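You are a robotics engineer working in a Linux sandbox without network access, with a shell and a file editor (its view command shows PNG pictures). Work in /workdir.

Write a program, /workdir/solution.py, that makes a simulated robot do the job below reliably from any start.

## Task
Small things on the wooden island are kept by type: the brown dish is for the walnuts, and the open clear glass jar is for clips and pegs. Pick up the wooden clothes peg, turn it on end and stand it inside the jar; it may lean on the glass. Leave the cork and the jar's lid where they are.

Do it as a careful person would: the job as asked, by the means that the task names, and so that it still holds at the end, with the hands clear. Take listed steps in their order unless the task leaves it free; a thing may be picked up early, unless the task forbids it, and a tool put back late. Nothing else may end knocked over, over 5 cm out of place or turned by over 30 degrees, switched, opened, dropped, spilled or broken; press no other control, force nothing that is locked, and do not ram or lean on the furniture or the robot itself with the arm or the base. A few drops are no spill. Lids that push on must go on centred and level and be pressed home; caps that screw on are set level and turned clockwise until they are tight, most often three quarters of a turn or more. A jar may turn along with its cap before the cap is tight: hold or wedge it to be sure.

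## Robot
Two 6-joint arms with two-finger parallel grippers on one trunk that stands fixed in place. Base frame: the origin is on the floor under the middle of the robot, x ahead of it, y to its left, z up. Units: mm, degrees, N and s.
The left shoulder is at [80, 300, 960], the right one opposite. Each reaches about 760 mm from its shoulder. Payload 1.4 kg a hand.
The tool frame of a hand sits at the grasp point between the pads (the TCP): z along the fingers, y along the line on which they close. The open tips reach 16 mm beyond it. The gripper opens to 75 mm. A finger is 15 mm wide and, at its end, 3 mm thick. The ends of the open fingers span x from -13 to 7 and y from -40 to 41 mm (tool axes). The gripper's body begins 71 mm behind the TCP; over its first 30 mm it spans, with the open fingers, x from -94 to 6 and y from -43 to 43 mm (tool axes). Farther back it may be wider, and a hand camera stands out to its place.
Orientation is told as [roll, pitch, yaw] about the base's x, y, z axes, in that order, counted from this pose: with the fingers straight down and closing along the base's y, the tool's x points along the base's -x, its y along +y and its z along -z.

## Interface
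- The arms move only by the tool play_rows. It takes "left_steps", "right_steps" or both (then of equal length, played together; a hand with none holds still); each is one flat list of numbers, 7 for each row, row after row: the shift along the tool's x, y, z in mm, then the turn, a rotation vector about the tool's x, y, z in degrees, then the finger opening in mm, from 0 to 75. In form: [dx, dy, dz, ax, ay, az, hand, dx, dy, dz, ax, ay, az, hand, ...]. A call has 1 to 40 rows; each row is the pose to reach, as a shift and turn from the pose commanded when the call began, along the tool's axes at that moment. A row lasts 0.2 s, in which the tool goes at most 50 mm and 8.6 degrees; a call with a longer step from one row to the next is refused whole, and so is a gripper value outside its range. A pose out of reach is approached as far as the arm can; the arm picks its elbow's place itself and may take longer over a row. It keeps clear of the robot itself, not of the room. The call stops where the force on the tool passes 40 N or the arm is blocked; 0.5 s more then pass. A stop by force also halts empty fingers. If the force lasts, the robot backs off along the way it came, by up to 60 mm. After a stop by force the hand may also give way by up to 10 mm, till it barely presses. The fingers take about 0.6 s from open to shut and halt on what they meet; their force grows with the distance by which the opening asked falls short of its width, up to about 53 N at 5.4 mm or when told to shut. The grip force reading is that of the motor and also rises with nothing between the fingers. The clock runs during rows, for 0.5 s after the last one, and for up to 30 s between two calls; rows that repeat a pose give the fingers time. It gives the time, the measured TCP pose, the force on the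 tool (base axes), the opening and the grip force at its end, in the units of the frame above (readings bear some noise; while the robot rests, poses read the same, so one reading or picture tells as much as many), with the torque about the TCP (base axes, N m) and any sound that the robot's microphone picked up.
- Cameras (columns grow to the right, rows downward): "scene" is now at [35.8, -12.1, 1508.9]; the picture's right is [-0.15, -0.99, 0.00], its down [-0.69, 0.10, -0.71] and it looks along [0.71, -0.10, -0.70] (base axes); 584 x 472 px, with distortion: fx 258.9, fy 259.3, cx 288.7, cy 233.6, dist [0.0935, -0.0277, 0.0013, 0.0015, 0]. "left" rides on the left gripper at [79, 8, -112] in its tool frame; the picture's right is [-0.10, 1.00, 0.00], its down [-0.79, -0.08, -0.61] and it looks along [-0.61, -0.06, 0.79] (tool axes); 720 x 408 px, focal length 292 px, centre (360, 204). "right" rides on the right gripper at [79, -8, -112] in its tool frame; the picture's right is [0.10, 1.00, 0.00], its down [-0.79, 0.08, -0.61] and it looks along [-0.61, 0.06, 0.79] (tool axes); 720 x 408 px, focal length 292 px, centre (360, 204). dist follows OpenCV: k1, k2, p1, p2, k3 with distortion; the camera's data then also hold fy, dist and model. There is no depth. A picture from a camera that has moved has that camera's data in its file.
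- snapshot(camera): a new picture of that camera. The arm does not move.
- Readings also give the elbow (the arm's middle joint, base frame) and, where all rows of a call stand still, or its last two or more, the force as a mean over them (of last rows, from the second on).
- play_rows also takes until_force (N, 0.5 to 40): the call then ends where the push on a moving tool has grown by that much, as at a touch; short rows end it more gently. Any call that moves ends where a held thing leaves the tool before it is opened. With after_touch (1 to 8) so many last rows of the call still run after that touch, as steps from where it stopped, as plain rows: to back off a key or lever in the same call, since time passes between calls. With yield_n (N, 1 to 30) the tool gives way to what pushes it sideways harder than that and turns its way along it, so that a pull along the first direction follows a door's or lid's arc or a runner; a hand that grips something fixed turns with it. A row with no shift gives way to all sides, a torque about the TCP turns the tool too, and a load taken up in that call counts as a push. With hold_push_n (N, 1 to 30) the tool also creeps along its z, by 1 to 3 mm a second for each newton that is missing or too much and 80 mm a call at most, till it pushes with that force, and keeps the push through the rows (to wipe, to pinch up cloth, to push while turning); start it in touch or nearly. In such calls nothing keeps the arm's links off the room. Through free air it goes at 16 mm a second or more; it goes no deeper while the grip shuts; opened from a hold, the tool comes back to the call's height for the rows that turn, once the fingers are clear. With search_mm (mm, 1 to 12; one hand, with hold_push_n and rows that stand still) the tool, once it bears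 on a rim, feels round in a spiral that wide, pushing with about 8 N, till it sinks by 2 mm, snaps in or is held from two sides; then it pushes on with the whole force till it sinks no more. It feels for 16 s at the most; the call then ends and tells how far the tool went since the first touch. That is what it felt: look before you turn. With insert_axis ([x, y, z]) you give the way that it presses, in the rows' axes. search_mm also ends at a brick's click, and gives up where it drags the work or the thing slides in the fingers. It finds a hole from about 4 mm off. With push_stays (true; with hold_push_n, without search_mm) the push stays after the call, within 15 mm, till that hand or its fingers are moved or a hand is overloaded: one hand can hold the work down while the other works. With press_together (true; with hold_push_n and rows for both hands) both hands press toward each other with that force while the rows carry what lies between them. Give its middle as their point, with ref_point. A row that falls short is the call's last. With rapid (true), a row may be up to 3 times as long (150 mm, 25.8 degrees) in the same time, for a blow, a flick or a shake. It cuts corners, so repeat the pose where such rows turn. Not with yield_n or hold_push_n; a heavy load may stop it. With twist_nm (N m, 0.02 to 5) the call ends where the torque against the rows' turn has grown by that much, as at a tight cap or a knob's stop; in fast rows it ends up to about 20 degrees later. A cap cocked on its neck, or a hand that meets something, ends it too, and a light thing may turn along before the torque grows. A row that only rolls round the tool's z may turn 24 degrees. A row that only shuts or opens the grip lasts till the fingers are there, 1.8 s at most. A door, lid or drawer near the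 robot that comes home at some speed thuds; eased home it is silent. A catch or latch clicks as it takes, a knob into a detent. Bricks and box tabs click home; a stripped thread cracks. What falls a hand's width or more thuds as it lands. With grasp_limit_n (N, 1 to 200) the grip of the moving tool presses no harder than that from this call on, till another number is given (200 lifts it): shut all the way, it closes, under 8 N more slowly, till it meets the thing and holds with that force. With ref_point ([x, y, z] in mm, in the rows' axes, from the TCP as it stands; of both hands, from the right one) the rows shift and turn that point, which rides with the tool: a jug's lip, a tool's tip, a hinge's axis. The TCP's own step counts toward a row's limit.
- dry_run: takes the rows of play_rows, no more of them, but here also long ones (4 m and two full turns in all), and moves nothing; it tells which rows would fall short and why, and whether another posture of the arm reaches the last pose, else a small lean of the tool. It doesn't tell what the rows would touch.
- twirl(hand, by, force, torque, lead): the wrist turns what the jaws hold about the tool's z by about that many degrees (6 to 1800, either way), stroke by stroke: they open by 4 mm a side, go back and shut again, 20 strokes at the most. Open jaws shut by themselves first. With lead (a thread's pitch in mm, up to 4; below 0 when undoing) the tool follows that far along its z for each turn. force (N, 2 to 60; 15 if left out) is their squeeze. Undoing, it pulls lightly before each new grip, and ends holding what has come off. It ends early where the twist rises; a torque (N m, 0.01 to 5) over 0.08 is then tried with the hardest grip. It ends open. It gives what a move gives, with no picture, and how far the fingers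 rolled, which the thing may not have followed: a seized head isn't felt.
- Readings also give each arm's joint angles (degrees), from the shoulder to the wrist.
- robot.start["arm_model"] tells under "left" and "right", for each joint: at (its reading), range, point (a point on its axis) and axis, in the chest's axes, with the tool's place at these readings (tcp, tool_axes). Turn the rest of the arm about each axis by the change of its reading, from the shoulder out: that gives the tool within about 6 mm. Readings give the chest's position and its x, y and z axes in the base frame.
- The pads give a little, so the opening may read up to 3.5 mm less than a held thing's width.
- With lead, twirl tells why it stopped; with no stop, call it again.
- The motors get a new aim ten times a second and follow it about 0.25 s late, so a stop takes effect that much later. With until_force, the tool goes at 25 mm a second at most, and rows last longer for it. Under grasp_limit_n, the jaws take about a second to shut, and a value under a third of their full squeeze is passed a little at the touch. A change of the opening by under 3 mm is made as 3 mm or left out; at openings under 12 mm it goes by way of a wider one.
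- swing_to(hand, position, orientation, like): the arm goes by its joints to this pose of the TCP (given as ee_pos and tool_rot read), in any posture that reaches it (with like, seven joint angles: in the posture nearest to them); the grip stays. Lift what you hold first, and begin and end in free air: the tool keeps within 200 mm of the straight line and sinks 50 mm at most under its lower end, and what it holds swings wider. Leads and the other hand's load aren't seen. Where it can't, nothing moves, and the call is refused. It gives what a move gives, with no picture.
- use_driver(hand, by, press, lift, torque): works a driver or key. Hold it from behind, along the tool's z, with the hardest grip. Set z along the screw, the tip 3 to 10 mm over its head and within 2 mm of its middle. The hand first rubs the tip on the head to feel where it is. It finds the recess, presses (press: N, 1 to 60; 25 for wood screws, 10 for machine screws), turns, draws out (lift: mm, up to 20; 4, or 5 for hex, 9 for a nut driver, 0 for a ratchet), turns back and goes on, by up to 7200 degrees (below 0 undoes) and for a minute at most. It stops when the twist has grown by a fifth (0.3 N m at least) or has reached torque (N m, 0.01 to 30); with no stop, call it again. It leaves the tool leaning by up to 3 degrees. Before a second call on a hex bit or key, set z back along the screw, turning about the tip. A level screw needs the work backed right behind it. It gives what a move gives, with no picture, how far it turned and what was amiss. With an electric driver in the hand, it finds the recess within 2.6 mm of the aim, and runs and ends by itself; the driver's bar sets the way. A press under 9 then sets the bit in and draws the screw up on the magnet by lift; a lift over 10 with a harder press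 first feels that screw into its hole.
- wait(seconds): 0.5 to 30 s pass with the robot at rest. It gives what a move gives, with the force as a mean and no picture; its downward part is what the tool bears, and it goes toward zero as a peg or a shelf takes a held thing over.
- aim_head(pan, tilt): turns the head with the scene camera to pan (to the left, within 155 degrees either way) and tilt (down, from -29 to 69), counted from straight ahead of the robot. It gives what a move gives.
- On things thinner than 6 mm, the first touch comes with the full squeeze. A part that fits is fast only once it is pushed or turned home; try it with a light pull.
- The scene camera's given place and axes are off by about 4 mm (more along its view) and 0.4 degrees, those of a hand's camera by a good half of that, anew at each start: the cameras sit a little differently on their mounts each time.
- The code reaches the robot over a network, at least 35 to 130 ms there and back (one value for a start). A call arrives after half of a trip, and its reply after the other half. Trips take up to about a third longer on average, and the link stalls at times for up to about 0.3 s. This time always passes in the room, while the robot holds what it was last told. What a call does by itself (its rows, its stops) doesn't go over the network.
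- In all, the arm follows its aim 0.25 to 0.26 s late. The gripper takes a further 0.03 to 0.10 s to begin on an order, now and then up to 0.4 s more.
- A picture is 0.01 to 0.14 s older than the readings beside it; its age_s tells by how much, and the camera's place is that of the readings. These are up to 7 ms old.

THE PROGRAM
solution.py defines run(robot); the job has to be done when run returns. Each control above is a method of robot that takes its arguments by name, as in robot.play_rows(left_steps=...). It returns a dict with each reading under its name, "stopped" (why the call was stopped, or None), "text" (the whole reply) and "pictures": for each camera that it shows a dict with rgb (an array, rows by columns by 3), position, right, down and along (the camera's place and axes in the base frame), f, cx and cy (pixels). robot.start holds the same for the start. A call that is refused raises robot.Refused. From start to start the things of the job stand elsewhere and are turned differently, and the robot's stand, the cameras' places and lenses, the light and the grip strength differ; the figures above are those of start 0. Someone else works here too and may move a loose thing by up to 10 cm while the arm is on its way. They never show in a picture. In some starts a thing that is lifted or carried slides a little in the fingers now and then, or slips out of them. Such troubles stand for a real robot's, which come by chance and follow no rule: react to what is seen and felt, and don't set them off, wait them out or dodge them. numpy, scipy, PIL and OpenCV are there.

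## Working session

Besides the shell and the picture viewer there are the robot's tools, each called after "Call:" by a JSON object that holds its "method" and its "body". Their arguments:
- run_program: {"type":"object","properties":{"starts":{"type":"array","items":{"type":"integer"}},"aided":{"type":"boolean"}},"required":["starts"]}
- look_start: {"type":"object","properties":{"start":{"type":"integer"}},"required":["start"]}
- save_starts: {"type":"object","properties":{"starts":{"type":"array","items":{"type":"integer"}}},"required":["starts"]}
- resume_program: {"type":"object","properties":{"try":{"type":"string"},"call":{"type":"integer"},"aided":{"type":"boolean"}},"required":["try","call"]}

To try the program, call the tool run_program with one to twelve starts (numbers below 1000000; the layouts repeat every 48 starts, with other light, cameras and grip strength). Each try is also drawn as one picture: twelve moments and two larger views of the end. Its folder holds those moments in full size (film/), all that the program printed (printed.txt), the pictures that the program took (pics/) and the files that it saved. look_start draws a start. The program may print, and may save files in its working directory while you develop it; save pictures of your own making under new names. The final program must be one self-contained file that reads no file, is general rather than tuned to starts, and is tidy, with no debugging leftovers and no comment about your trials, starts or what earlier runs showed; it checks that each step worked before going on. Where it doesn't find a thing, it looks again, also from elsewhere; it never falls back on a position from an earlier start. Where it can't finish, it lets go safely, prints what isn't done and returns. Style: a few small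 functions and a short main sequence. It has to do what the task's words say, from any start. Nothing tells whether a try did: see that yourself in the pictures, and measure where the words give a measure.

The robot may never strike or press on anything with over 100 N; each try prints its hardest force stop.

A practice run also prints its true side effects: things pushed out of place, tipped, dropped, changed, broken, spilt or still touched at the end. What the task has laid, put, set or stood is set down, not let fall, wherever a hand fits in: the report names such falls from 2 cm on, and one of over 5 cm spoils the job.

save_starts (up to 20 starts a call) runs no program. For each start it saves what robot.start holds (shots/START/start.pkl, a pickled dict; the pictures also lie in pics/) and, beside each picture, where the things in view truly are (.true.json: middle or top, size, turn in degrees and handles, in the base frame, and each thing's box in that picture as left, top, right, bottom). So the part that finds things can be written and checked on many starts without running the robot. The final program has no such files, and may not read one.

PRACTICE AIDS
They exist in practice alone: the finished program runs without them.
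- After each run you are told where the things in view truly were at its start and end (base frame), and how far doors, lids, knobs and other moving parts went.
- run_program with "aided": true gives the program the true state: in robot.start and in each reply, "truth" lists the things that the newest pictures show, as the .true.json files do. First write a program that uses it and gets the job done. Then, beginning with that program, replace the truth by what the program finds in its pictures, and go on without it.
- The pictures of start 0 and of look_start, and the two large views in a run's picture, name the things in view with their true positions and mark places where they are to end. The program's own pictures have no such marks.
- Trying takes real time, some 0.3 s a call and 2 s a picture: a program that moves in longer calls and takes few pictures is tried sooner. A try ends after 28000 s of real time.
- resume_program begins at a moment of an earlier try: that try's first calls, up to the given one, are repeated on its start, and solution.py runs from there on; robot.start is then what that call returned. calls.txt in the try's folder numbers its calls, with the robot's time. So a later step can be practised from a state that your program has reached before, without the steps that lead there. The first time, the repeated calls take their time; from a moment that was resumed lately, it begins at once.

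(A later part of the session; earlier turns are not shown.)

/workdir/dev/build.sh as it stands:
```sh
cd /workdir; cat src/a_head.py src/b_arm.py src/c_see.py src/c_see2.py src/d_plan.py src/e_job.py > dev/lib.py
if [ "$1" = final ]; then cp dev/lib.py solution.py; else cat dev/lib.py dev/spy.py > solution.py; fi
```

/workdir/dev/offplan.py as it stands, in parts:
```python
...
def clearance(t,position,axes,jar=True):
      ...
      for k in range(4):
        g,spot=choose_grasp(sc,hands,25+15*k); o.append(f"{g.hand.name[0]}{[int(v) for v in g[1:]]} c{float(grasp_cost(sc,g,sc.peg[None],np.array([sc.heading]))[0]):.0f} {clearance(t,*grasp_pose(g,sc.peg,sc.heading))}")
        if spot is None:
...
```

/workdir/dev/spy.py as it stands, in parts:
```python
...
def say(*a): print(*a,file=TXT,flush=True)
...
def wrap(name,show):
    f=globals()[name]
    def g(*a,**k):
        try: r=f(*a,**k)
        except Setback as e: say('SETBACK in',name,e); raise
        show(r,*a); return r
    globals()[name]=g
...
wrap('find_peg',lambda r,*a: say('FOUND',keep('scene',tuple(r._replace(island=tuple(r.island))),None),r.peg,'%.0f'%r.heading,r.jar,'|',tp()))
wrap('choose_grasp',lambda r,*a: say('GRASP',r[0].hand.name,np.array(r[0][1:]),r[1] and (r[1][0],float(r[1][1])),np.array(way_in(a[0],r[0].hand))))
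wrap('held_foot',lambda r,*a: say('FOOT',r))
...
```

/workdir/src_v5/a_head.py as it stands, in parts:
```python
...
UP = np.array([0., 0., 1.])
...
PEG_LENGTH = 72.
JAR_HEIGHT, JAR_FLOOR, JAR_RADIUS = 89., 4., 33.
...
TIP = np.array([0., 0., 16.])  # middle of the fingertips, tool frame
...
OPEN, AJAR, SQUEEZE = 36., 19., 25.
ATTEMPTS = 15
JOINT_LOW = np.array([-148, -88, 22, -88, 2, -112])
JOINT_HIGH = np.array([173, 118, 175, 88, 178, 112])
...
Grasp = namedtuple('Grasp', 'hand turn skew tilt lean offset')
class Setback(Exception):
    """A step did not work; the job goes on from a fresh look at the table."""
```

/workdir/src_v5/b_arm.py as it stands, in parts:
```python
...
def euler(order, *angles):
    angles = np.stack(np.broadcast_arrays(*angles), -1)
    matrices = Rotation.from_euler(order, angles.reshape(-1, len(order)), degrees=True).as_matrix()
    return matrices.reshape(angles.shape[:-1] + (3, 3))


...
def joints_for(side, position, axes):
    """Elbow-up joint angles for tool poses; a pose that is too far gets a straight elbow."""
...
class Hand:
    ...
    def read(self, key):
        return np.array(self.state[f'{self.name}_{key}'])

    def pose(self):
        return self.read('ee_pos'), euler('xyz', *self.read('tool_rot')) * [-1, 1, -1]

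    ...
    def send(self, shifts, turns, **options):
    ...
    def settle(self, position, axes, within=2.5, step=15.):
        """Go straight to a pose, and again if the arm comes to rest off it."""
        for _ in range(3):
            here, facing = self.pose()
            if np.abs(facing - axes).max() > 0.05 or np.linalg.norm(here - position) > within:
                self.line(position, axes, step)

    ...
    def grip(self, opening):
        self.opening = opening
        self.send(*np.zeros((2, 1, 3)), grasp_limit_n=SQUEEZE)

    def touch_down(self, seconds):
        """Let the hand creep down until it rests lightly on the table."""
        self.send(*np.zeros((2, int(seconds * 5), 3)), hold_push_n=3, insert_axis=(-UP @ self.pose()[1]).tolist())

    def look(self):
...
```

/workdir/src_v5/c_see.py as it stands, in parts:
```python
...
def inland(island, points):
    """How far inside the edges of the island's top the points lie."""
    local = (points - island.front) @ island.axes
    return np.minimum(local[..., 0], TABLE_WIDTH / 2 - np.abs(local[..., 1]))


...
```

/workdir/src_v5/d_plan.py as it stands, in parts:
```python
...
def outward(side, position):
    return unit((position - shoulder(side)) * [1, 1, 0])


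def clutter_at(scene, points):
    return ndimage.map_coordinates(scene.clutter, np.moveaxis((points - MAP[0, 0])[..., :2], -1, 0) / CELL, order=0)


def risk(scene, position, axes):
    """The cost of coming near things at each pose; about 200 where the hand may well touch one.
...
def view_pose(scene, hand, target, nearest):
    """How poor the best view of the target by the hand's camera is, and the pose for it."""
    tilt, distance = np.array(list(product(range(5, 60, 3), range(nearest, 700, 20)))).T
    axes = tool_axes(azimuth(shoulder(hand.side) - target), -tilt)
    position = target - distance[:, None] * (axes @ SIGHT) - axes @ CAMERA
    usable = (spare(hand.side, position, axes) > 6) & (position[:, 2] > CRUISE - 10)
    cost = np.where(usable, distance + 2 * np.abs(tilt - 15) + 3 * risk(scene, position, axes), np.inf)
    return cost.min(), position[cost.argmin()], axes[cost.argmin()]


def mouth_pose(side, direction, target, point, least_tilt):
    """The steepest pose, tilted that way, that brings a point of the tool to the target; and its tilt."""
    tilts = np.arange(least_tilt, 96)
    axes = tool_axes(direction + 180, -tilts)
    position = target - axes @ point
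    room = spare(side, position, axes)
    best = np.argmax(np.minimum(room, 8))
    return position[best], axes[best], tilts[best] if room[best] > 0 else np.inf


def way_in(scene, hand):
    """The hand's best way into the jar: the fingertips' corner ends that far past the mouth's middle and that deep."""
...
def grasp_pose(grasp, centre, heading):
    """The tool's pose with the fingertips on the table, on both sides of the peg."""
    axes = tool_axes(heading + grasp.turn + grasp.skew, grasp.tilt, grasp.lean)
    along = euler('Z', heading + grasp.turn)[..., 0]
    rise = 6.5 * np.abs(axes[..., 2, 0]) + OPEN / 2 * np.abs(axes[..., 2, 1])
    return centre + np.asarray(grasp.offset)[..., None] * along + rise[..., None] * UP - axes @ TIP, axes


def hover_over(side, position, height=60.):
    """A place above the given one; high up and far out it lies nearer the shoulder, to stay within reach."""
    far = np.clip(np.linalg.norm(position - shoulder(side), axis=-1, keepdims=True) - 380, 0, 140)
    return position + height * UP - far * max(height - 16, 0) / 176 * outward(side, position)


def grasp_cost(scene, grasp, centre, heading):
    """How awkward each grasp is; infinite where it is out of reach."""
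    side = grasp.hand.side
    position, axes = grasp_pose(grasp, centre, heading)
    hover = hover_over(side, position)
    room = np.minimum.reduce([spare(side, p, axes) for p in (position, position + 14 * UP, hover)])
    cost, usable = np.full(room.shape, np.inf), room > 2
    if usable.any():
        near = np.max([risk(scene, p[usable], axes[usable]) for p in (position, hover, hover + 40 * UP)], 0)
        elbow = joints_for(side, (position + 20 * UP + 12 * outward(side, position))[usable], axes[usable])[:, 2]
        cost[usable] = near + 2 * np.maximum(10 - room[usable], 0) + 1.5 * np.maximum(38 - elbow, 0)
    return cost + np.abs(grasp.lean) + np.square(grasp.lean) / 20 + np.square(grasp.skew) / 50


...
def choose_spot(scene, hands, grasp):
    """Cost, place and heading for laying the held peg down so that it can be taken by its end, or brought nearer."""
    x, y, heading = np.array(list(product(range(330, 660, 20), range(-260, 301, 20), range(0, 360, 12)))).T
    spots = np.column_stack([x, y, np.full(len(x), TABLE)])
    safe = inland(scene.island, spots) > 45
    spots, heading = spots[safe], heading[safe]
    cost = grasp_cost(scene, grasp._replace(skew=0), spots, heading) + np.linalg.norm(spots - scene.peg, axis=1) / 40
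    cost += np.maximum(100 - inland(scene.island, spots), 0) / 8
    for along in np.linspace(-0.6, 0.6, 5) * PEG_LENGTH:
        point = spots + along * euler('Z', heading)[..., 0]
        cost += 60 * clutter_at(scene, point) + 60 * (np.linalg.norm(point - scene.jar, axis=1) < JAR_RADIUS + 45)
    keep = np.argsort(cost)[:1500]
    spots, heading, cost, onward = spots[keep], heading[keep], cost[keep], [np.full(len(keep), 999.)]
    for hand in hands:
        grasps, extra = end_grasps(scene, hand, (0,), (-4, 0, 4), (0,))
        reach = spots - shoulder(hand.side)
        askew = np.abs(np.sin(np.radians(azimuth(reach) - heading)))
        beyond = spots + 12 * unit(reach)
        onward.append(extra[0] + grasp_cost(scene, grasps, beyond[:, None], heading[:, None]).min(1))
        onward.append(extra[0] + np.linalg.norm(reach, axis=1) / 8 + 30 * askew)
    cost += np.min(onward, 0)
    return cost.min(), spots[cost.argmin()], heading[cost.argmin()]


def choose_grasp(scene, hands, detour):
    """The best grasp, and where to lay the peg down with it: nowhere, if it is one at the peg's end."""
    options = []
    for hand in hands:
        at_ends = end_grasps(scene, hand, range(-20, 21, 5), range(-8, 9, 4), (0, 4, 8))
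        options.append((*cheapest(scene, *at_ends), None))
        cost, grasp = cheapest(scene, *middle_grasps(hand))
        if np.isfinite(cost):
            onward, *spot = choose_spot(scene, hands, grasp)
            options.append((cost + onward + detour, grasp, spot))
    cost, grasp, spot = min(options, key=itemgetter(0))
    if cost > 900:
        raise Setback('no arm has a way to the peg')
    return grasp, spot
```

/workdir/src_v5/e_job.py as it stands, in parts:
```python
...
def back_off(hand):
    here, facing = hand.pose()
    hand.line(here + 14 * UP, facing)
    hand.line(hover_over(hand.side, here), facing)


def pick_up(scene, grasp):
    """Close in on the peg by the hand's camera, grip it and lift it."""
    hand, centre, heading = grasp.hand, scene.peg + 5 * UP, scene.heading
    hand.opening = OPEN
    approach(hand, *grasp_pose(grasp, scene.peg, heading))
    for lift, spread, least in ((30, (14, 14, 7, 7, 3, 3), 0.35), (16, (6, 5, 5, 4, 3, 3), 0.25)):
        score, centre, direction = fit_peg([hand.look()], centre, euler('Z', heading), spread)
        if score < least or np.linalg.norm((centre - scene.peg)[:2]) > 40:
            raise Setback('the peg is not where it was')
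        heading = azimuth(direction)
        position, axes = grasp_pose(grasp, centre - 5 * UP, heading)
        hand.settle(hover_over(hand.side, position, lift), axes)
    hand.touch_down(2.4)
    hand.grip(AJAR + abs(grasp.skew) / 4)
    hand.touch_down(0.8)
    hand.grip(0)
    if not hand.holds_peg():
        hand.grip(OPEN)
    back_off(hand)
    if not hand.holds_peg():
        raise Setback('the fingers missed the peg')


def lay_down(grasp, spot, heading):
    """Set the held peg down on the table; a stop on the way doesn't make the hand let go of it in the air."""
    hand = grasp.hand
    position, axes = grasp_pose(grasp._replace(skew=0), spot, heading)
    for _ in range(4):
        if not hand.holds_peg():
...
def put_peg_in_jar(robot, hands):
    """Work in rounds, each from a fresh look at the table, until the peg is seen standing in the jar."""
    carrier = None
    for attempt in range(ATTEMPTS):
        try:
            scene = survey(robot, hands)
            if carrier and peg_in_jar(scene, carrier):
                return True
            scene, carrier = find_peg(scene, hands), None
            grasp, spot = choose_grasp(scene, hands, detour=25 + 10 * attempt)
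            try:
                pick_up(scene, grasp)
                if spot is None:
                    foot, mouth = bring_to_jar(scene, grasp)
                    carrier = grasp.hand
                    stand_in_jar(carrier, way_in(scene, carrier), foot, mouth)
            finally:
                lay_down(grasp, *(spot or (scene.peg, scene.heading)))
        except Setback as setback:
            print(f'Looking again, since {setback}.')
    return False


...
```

```bash
cd /workdir && python3 - <<'EOF'
def sub(path, old, new):
    s=open(path).read(); assert s.count(old)==1,(path,old); open(path,'w').write(s.replace(old,new))

sub('src/b_arm.py','''    def touch_down(self, seconds):
        """Let the hand creep down until it rests lightly on the table."""
        self.send(*np.zeros((2, int(seconds * 5), 3)), hold_push_n=3, insert_axis=(-UP @ self.pose()[1]).tolist())
''','''    def touch_down(self, seconds, shift=(0, 0, 0)):
        """Let the hand creep down until it rests lightly on what is under it, and keep it so while it shifts."""
        facing = self.pose()[1]
        shifts = np.linspace(0, shift @ facing, int(seconds * 5))
        self.send(shifts, np.zeros_like(shifts), hold_push_n=3, insert_axis=(-UP @ facing).tolist())
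''')

sub('src/d_plan.py','''def grasp_cost(scene, grasp, centre, heading):
    """How awkward each grasp is; infinite where it is out of reach."""
    side = grasp.hand.side
    position, axes = grasp_pose(grasp, centre, heading)
    hover''','''def pose_cost(scene, side, position, axes):
    """How awkward it is to come down to each pose; infinite where it is out of reach."""
    hover''')
sub('src/d_plan.py','''    return cost + np.abs(grasp.lean) + np.square(grasp.lean) / 20 + np.square(grasp.skew) / 50
''','''    return cost


def grasp_cost(scene, grasp, centre, heading):
    crooked = np.abs(grasp.lean) + np.square(grasp.lean) / 20 + np.square(grasp.skew) / 50
    return crooked + pose_cost(scene, grasp.hand.side, *grasp_pose(grasp, centre, heading))


def crowding(scene, spots, heading):
    """The cost of the peg lying at each spot, for the things that stand close by."""
    points = spots + np.linspace(-0.6, 0.6, 5)[:, None, None] * PEG_LENGTH * euler('Z', heading)[..., 0]
    return 60 * (clutter_at(scene, points) + (np.linalg.norm(points - scene.jar, axis=-1) < JAR_RADIUS + 45)).sum(0)
''')
sub('src/d_plan.py','''    cost += np.maximum(100 - inland(scene.island, spots), 0) / 8
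    for along in np.linspace(-0.6, 0.6, 5) * PEG_LENGTH:
        point = spots + along * euler('Z', heading)[..., 0]
        cost += 60 * clutter_at(scene, point) + 60 * (np.linalg.norm(point - scene.jar, axis=1) < JAR_RADIUS + 45)
''','''    cost += np.maximum(100 - inland(scene.island, spots), 0) / 8 + crowding(scene, spots, heading)
''')
sub('src/d_plan.py','''    """The best grasp, and where to lay the peg down with it: nowhere, if it is one at the peg's end."""''',
'''    """The best grasp's cost, that grasp, and where to lay the peg down with it: nowhere, if it is one at the end."""''')
sub('src/d_plan.py','''    cost, grasp, spot = min(options, key=itemgetter(0))
    if cost > 900:
        raise Setback('no arm has a way to the peg')
    return grasp, spot
''','''    return min(options, key=itemgetter(0))


def choose_drag(scene, hands):
    """A far-reaching pose with the shut fingers on the peg's end, and the shift that draws the peg into the open."""
    choices = product((0, 180), range(-90, 90, 5), range(-60, -29, 3), (-54, -48, -42, 42, 48, 54), (-24, 24))
    choices, options = np.array(list(choices)).T, []
    for hand in hands:
        positions, axes = grasp_pose(Grasp(hand, *choices), scene.peg, scene.heading)
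        cost = pose_cost(scene, hand.side, positions, axes)
        best, aside = cost.argmin(), np.arange(-60, 61, 10)
        shifts = -DRAG * outward(hand.side, scene.peg) @ euler('Z', aside)
        onward = np.abs(aside) / 3 + crowding(scene, scene.peg + shifts, scene.heading)
        onward += np.max([risk(scene, positions[best] + share * shifts, axes[best]) for share in (0.3, 0.6, 1)], 0)
        options.append((cost[best] + onward.min(), Grasp(hand, *choices[:, best]), shifts[onward.argmin()]))
    cost, grasp, shift = min(options, key=itemgetter(0))
    if cost > HOPELESS:
        raise Setback('no arm has a way to the peg')
    return grasp, shift
''')
sub('src/a_head.py','''ATTEMPTS = 15
''','''DRAG = 75.  # how far a peg that no grasp reaches is drawn over the table
HOPELESS = 900  # the cost from which a plan is not tried
ATTEMPTS = 15
''')
sub('src/e_job.py','''def pick_up(scene, grasp):
    """Close in on the peg by the hand's camera, grip it and lift it."""
''','''def close_in(scene, grasp):
    """Bring the open fingers to just over the peg, by the hand's camera."""
''')
sub('src/e_job.py','''        hand.settle(hover_over(hand.side, position, lift), axes)
    hand.touch_down(2.4)
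''','''        hand.settle(hover_over(hand.side, position, lift), axes)


def draw_nearer(scene, grasp, shift):
    """Rest the shut fingers on the peg and slide it over the table."""
    close_in(scene, grasp)
    grasp.hand.grip(0)
    grasp.hand.touch_down(2.4)
    grasp.hand.touch_down(4, shift)
    back_off(grasp.hand)


def pick_up(scene, grasp):
    hand = grasp.hand
    close_in(scene, grasp)
    hand.touch_down(2.4)
''')
sub('src/e_job.py','''            grasp, spot = choose_grasp(scene, hands, detour=25 + 10 * attempt)
''','''            cost, grasp, spot = choose_grasp(scene, hands, detour=25 + 10 * attempt)
            if cost > HOPELESS:
                draw_nearer(scene, *choose_drag(scene, hands))
                continue
''')
sub('dev/spy.py',"""say('GRASP',r[0].hand.name,np.array(r[0][1:]),r[1] and (r[1][0],float(r[1][1])),np.array(way_in(a[0],r[0].hand))))""",
"""say('GRASP %.0f'%r[0],r[1].hand.name,np.array(r[1][1:]),r[2] and (r[2][0],float(r[2][1])),np.array(way_in(a[0],r[1].hand))))
wrap('choose_drag',lambda r,*a: say('DRAG',r[0].hand.name,np.array(r[0][1:]),r[1]))""")
sub('dev/offplan.py',"g,spot=choose_grasp(sc,hands,25+15*k); o.append(","""c,g,spot=choose_grasp(sc,hands,25+15*k)
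        if c>HOPELESS:
            g,sh=choose_drag(sc,hands); p,a=grasp_pose(g,sc.peg,sc.heading); o.append(f"DRAG {g.hand.name[0]}{[int(v) for v in g[1:]]} {sh.round()} c{float(pose_cost(sc,g.hand.side,p[None],a[None])[0]):.0f} {clearance(t,p,a)} {clearance(t,p+sh,a)} {joints_for(g.hand.side,p,a).round()} {joints_for(g.hand.side,p+sh,a).round()} corner {(p+a@(TIP-np.sign(a[2])*[6,3,0])-sc.peg)@euler('Z',sc.heading).round(2)}"); sc=sc._replace(peg=sc.peg+sh); continue
        o.append(""")
EOF
sh dev/build.sh; awk 'length>120{print FILENAME": "FNR}' src/*.py; python3 dev/offplan.py 0 11 13 28 31 38
```

```text
0 r[180, 18, -45, -12, 0] c28  -> [450  20] 336  r[0, 0, 30, 0, -28] c0  th45 f8 d25 c1  2.6s
11 r[0, 0, -35, -6, 24] c87  -> [410 -60] 132  r[180, 5, 10, 4, -28] c9  th74 f8 d5 c54 nc18 2.5s
13 r[0, 9, -50, -18, 8] c73 jar21 -> [470 200] 228  l[180, 0, 30, 0, -28] c2  th45 f8 d25 c1  1.9s
28 l[180, 0, -15, -18, 0] c35  -> [430  40] 264  l[0, 0, 30, 0, -28] c0  th45 f8 d25 c1  2.6s
31 DRAG l[0, 60, -48, 54, 24] [-39.  64.   0.] c45 jar21 cork21 [10. 60. 51.  3. 71. 53.] [ 4. 47. 75. -6. 65. 50.] corner [24.36234293  4.47629546 12.3536597 ] l[0, 36, -50, 0, 8] c67  -> [550 140] 228  l[180, 0, 30, 0, -28] c5  th52 f8 d18 c17  1.2s
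38 l[180, 0, -50, 6, 8] c57  -> [410 -20] 24  l[0, 0, 30, 0, -28] c7  th45 f8 d25 c1  2.4s
```

```bash
cd /workdir && python3 - <<'EOF'
def sub(path, old, new):
    s=open(path).read(); assert s.count(old)==1,(path,old); open(path,'w').write(s.replace(old,new))
sub('src/e_job.py','''    """Rest the shut fingers on the peg and slide it over the table."""
    close_in(scene, grasp)
    grasp.hand.grip(0)
    grasp.hand.touch_down(2.4)
    grasp.hand.touch_down(4, shift)
    back_off(grasp.hand)
''','''    """Rest the lowest corner of the shut fingers on the peg and slide it over the table."""
    hand = grasp.hand
    close_in(scene, grasp)
    hand.grip(0)
    here, facing = hand.pose()
    hand.settle(here + facing @ (np.sign(facing[2]) * [7, 3, 0]), facing)
    hand.touch_down(2.8)
    hand.touch_down(4, shift)
    back_off(hand)
''')
sub('src/a_head.py','ATTEMPTS = 15','ATTEMPTS = 15')
EOF
sh dev/build.sh; echo "ATTEMPTS = 6" >> solution.py; tail -3 solution.py
```

```text
    try: _run(Spy(robot))
    finally: pickle.dump(LOG,open('log.pkl','wb'))
ATTEMPTS = 6
```

Call:
{"method": "run_program", "body": {"starts": [31,79,127], "aided": true}}

```text
start 31: the program ran to its end; ended at 735 s after 249 calls; force stops 0; side effects: none; picture: runs/027_start31/film.png
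truly, at the start (base frame, mm): clothes peg middle [747.0, 62.0, 925.0], turned 125.0 degrees; nut jar top [635.0, 45.0, 924.0], turned -128.0 degrees; cork middle [650.0, 285.0, 939.0], turned 90.0 degrees; nut cracker middle [660.0, -200.0, 957.0], turned -90.0 degrees; nut cracker lever middle [660.0, -193.0, 1062.0], turned to -31.9 degrees (shut -32.0, open 9.0); nut jar middle [635.0, 45.0, 964.0], turned -128.0 degrees
truly, at the end (base frame, mm): clothes peg middle [745.0, 63.0, 925.0], turned 124.0 degrees; nut jar top [635.0, 45.0, 924.0], turned -128.0 degrees; nut cracker lever middle [660.0, -193.0, 1062.0], turned to -31.9 degrees (shut -32.0, open 9.0); cork middle [643.0, 287.0, 939.0], turned 91.0 degrees; nut cracker middle [660.0, -200.0, 957.0], turned -90.0 degrees
truly, parts that move: nut cracker lever turns from -32 (shut) to 9 (open) degrees: -31.9 at the start, -31.9 to -31.9 on the way, -31.9 at the end
Not done: the peg was not seen standing in the jar.

start 79: the program ran to its end; ended at 654 s after 176 calls; force stops 0; side effects: peg1 was dragged, not carried; picture: runs/027_start79/film.png
truly, at the start (base frame, mm): clothes peg middle [747.0, 62.0, 925.0], turned 125.0 degrees; nut jar top [635.0, 45.0, 924.0], turned -128.0 degrees; cork middle [650.0, 285.0, 939.0], turned 90.0 degrees; nut cracker middle [660.0, -200.0, 957.0], turned -90.0 degrees; nut cracker lever middle [660.0, -193.0, 1062.0], turned to -31.9 degrees (shut -32.0, open 9.0); nut jar middle [635.0, 45.0, 964.0], turned -128.0 degrees
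truly, at the end (base frame, mm): clothes peg middle [718.0, 2.0, 925.0], turned 125.0 degrees; nut jar top [635.0, 45.0, 924.0], turned -128.0 degrees; nut cracker lever middle [660.0, -193.0, 1062.0], turned to -31.9 degrees (shut -32.0, open 9.0); cork middle [650.0, 285.0, 939.0], turned 90.0 degrees; nut cracker middle [660.0, -200.0, 957.0], turned -90.0 degrees
truly, parts that move: nut cracker lever turns from -32 (shut) to 9 (open) degrees: -31.9 at the start, -31.9 to -31.9 on the way, -31.9 at the end
Looking again, since the peg is not where it was.
Looking again, since no arm has a way to the peg.
Looking again, since the peg is not to be seen.
Looking again, since the peg is not to be seen.
Looking again, since the peg is not to be seen.
Looking again, since no arm has a way to the peg.
Not done: the peg was not seen standing in the jar.

start 127: the program ran to its end; ended at 465 s after 169 calls; force stops 0; side effects: none; picture: runs/027_start127/film.png
truly, at the start (base frame, mm): clothes peg middle [747.0, 62.0, 925.0], turned 125.0 degrees; nut jar top [635.0, 45.0, 924.0], turned -128.0 degrees; cork middle [650.0, 285.0, 939.0], turned 90.0 degrees; nut cracker middle [660.0, -200.0, 957.0], turned -90.0 degrees; nut cracker lever middle [660.0, -193.0, 1062.0], turned to -31.9 degrees (shut -32.0, open 9.0); nut jar middle [635.0, 45.0, 964.0], turned -128.0 degrees
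truly, at the end (base frame, mm): clothes peg middle [746.0, 67.0, 925.0], turned 127.0 degrees; nut jar top [635.0, 45.0, 924.0], turned -128.0 degrees; nut cracker lever middle [660.0, -193.0, 1062.0], turned to -31.9 degrees (shut -32.0, open 9.0); cork middle [650.0, 285.0, 939.0], turned 90.0 degrees; nut cracker middle [660.0, -200.0, 957.0], turned -90.0 degrees
truly, parts that move: nut cracker lever turns from -32 (shut) to 9 (open) degrees: -31.9 at the start, -31.9 to -31.9 on the way, -31.9 at the end
Not done: the peg was not seen standing in the jar.
```

```bash
cd /workdir && for s in 31 79 127; do echo == $s; grep -n -m1 DRAG runs/027_start$s/log.txt; awk '/^DRAG/{c++} c==1' runs/027_start$s/log.txt | head -22 | cut -c1-190; done
```

```text
== 31
47:DRAG left [  0 -40 -48 -54  24] [-27.7  69.7   0. ]
DRAG left [  0 -40 -48 -54  24] [-27.7  69.7   0. ]
  #27 99.5 l n27 d211 [685.6, 115.7, 1009.3] [4.3, -0.4, 2.2] 36.0 [  8  46   0  60  18  44 -88] 
 fit_peg 21 (14, 14) 0.51 [753.4  67.  919.9] az 125 el 3 | ([747.0, 62.0, 925.0], 125.0, 0, [920.0, 930.0])
  #29 104.2 l n9 d63 [720.1, 99.8, 966.9] [-9.2, 1.7, -1.6] 36.0 [ 10  59   0  45  19  46 -85] 
  #30 105.2 l n2 d13 [722.2, 102.6, 969.9] [2.1, -0.7, 0.7] 36.0 [ 10  59   0  45  18  46 -86] 
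 fit_peg 22 (6, 5) 0.52 [755.1  61.7 919.7] az 126 el 3 | ([747.0, 62.0, 925.0], 125.0, 0, [920.0, 930.0])
  #32 109.3 l n6 d30 [733.0, 92.8, 953.9] [-7.1, 1.9, 0.4] 36.0 [ 10  65   0  37  20  47 -84] 
  #33 112.1 l n2 d0 [733.9, 92.5, 952.0] [-5.2, 1.4, 0.2] 0.0 [ 10  66   0  36  21  47 -84] 
  #34 113.2 l n2 d14 [730.3, 89.5, 948.4] [5.3, -0.4, -0.5] 0.0 [ 11  65   0  38  20  47 -84] 
  #35 114.2 l n2 d13 [731.5, 88.0, 961.4] [1.4, 0.3, -2.0] 0.0 [ 11  65   0  36  22  47 -84] 
  #36 115.3 l n2 d6 [731.1, 87.7, 956.3] [6.3, -0.5, 0.9] 0.0 [ 11  64   0  38  20  48 -84] 
  #37 118.9 l n15 T0 [732.9, 86.0, 935.2] [2.1, 0.4, 3.7] 0.0 [ 11  64   0  46  10  48 -84] 
  #38 123.8 l n21 T75 [713.4, 130.4, 930.3] [4.7, -3.7, 4.6] 0.0 [  6  55   0  68  -7  41 -90] 
  #39 125.0 l n3 d16 [711.4, 136.8, 928.5] [-1.0, -2.7, 2.0] 0.0 [  6  55   0  67  -3  41 -90] 
  #40 127.2 l n8 d68 [678.4, 153.3, 951.1] [6.3, -0.7, 0.5] 0.0 [  5  45   0  76   2  41 -90] 
  #41 131.9 l n20 d430 [360.1, 301.3, 1203.8] [1.8, -1.2, 1.4] 74.5 [  0 -11   0  70  83  75 -90] 
  #44 139.2 l n17 d278 [513.0, 102.8, 1103.0] [-1.4, 0.4, 0.7] 74.5 [23 29  0 46 64 90  0] 
 fit_jar 23 35 0.63 [ 635.1   53.7 1005.9] | [635.0, 45.0, 924.0]
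done survey
  #46 141.9 l n4 d14 [502.8, 95.2, 1097.1] [1.1, 0.3, 2.0] 74.5 [25 33  0 39 71 90  0] 
 fit_peg 24 (6, 6) 0.40 [738.1  77.  925.9] az 129 el 5 | ([746.0, 62.0, 925.0], 124.0, 0, [920.0, 930.0])
 fit_peg 25 (6, 6) 0.45 [646.8 -36.3 929.1] az 4 el 1 | ([746.0, 62.0, 925.0], 124.0, 0, [920.0, 930.0])
== 79
52:DRAG left [  0  55 -45  54  24] [-49.6  56.2   0. ]
DRAG left [  0  55 -45  54  24] [-49.6  56.2   0. ]
  #27 107.0 l n18 d204 [675.1, 108.1, 1014.6] [1.8, -0.2, 1.3] 35.9 [ 8 46  0 60 11 64 50] 
  #28 108.0 l n2 d19 [677.9, 109.9, 997.6] [-5.3, 0.7, 0.5] 35.9 [ 8 48  0 60 10 64 50] 
 fit_peg 26 (14, 14) 0.56 [751.4  63.8 920.1] az 128 el 2 | ([747.0, 62.0, 925.0], 125.0, 0, [920.0, 930.0])
  #30 112.8 l n10 d50 [714.5, 92.9, 968.5] [-7.3, 1.9, -0.7] 35.9 [ 9 62  0 40 16 66 51] 
 fit_peg 27 (6, 5) 0.13 [762.7  65.4 933.8] az 120 el 8 | ([718.0, 2.0, 925.0], 125.0, 0, [920.0, 930.0])
  #32 122.0 l n32 d478 [359.0, 299.6, 1195.2] [1.6, -1.5, 2.5] 75.0 [  0 -13   0  74  80  75 -90] 
  #35 129.0 l n17 d255 [489.5, 110.6, 1102.2] [2.8, -1.2, 4.4] 75.0 [24 18  0 64 54 90  0] 
 fit_jar 28 35 0.51 [ 636.9   55.2 1007.6] | [635.0, 45.0, 924.0]
done survey
  #37 132.2 l n8 d44 [526.9, 89.0, 1101.9] [2.3, 1.2, 1.6] 75.0 [24 38  0 31 71 90  0] 
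 fit_peg 29 (6, 6) 0.33 [717.3  16.  923.8] az 129 el 4 | ([718.0, 2.0, 925.0], 125.0, 0, [920.0, 930.0])
 fit_peg 30 (6, 6) 0.28 [636.   23.9 929.6] az 139 el -6 | ([718.0, 2.0, 925.0], 125.0, 0, [920.0, 930.0])
 fit_peg 31 (6, 6) 0.37 [ 622.7 -266.1  923. ] az 84 el -4 | ([718.0, 2.0, 925.0], 125.0, 0, [920.0, 930.0])
 sightings [('0.71', array([717.,  16.])), ('0.59', array([636.,  24.])), ('0.64', array([ 623., -266.]))]
  #39 142.7 l n17 d290 [360.8, 299.0, 1200.7] [-0.1, -1.7, 1.2] 75.0 [  0 -12   0  71  82  75 -90] 
  #40 146.7 r n17 d322 [490.5, -29.7, 1102.0] [3.8, 1.5, 3.7] 75.0 [32 35  0 35 68 90  0] 
 fit_peg 32 (6, 6) 0.25 [630.5 240.  920.6] az 55 el -6 | ([718.0, 2.0, 925.0], 125.0, 0, [920.0, 930.0])
 fit_peg 33 (6, 6) 0.47 [689.6 -21.7 919. ] az 136 el 5 | ([718.0, 2.0, 925.0], 125.0, 0, [920.0, 930.0])
 fit_peg 34 (6, 6) 0.20 [605.   41.9 924.6] az 47 el -3 | ([718.0, 2.0, 925.0], 125.0, 0, [920.0, 930.0])
 sightings [('0.79', array([631., 240.])), ('0.94', array([690., -22.])), ('0.57', array([605.,  42.]))]
  #42 157.0 r n17 d320 [358.6, -298.7, 1201.3] [1.1, 0.6, -0.7] 75.0 [  0 -12   0  72  82  75 -90] 
== 127
24:DRAG left [  0  60 -45  54  24] [-49.2  56.6   0. ]
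DRAG left [  0  60 -45  54  24] [-49.2  56.6   0. ]
  #15 50.8 l n18 d161 [679.0, 111.7, 1005.6] [7.3, -1.1, 0.7] 35.9 [ 8 46  0 61 10 66 51] 
 fit_peg 10 (14, 14) 0.54 [748.   62.6 922.8] az 128 el 2 | ([747.0, 62.0, 925.0], 125.0, 0, [920.0, 930.0])
  #17 54.7 l n6 d57 [708.0, 90.9, 981.4] [-6.4, 1.1, 0.1] 35.9 [11 54  0 53  8 72 54] 
  #18 55.7 l n2 d11 [710.4, 92.1, 972.9] [-2.3, -0.1, 0.4] 35.9 [10 56  0 52  8 72 54] 
 fit_peg 11 (6, 5) 0.55 [753.9  60.7 919.6] az 133 el 4 | ([747.0, 62.0, 925.0], 125.0, 0, [920.0, 930.0])
  #20 59.1 l n4 d26 [723.8, 84.4, 951.5] [-6.2, 1.6, 0.3] 35.9 [12 60  0 49  7 78 57] 
  #21 60.1 l n2 d7 [725.6, 86.2, 956.9] [-4.8, 0.5, 0.4] 35.9 [12 60  0 48  7 77 57] 
  #22 61.1 l n2 d8 [723.9, 83.4, 952.9] [3.1, -0.2, 1.4] 35.9 [12 59  0 50  6 77 57] 
  #23 63.3 l n2 d0 [723.7, 83.2, 952.6] [-1.2, 0.7, -0.3] 0.5 [12 59  0 49  6 77 56] 
  #24 64.5 l n3 d10 [727.6, 86.9, 957.4] [-13.0, 1.3, 0.1] 0.5 [12 61  0 46  9 77 56] 
  #25 68.1 l n15 T0 [732.0, 86.5, 936.4] [-4.2, 1.1, 2.9] 0.3 [12 62  0 50  1 76 56] 
  #26 72.9 l n21 T75 [696.6, 138.0, 937.5] [7.4, -3.4, 6.1] 0.5 [  7  49   0  79 -20  73  59] 
  #27 74.1 l n3 d24 [691.4, 140.4, 933.5] [3.8, -1.8, 2.7] 0.5 [  7  48   0  79 -16  73  57] 
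  #28 76.1 l n7 d68 [657.4, 146.8, 965.2] [5.8, -0.6, -0.5] 0.5 [  6  38   0  87 -11  72  56] 
  #29 83.3 l n33 d409 [355.6, 299.1, 1202.8] [1.3, -1.2, 0.5] 74.5 [  0 -13   0  72  82  76 -90] 
  #32 90.3 l n17 d278 [506.0, 97.8, 1098.0] [5.2, -0.9, 4.0] 74.5 [24 28  0 49 63 90  0] 
 fit_jar 12 35 0.64 [ 632.6   53.3 1007.6] | [635.0, 45.0, 924.0]
done survey
  #34 93.1 l n5 d10 [503.4, 88.6, 1102.0] [-2.4, 2.0, -0.1] 74.5 [26 35  0 35 73 90  0] 
 fit_peg 13 (6, 6) 0.46 [746.8  79.5 921.5] az 128 el 4 | ([747.0, 66.0, 925.0], 125.0, 0, [920.0, 930.0])
 fit_peg 14 (6, 6) 0.39 [569.  -99.2 921.2] az -176 el -1 | ([747.0, 66.0, 925.0], 125.0, 0, [920.0, 930.0])
```

View /workdir/runs/027_start127/film.png

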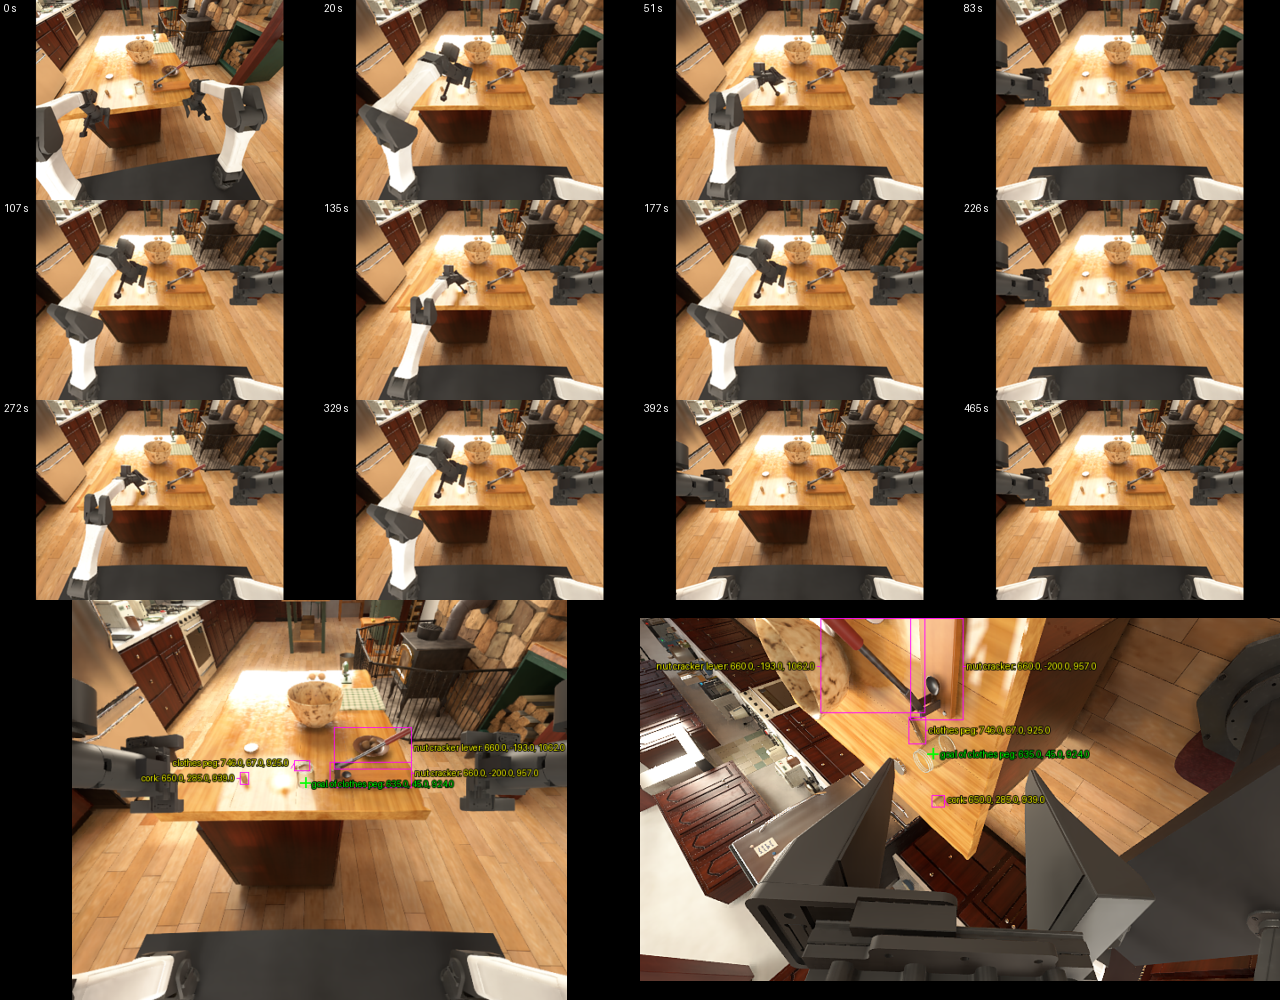

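```bash
cd /workdir && mkdir -p dev/drag_try && cp src/*.py dev/drag_try/ && cp src_v5/*.py src/ && python3 - <<'EOF'
def sub(path, old, new):
    s=open(path).read(); assert s.count(old)==1,(path,old); open(path,'w').write(s.replace(old,new))
sub('dev/spy.py',"""say('GRASP %.0f'%r[0],r[1].hand.name,np.array(r[1][1:]),r[2] and (r[2][0],float(r[2][1])),np.array(way_in(a[0],r[1].hand))))
wrap('choose_drag',lambda r,*a: say('DRAG',r[0].hand.name,np.array(r[0][1:]),r[1]))""","""say('GRASP',r[0].hand.name,np.array(r[0][1:]),r[1] and (r[1][0],float(r[1][1])),np.array(way_in(a[0],r[0].hand))))""")
s=open('dev/offplan.py').read()
a=s.index("c,g,spot=choose_grasp"); b=s.index("        o.append(f\"{g.hand.name[0]}{[int(v) for v in g[1:]]} c{float(grasp_cost")
s=s[:a]+"g,spot=choose_grasp(sc,hands,25+15*k)\n"+s[b:]
open('dev/offplan.py','w').write(s)
EOF
sh dev/build.sh; grep -c "draw_nearer" solution.py; python3 dev/offplan.py 0 31
```

```text
0
0 r[180, 18, -45, -12, 0] c28  -> [450  20] 336  r[0, 0, 30, 0, -28] c0  th45 f8 d25 c1  2.3s
31 no arm has a way to the peg 0.1s
```

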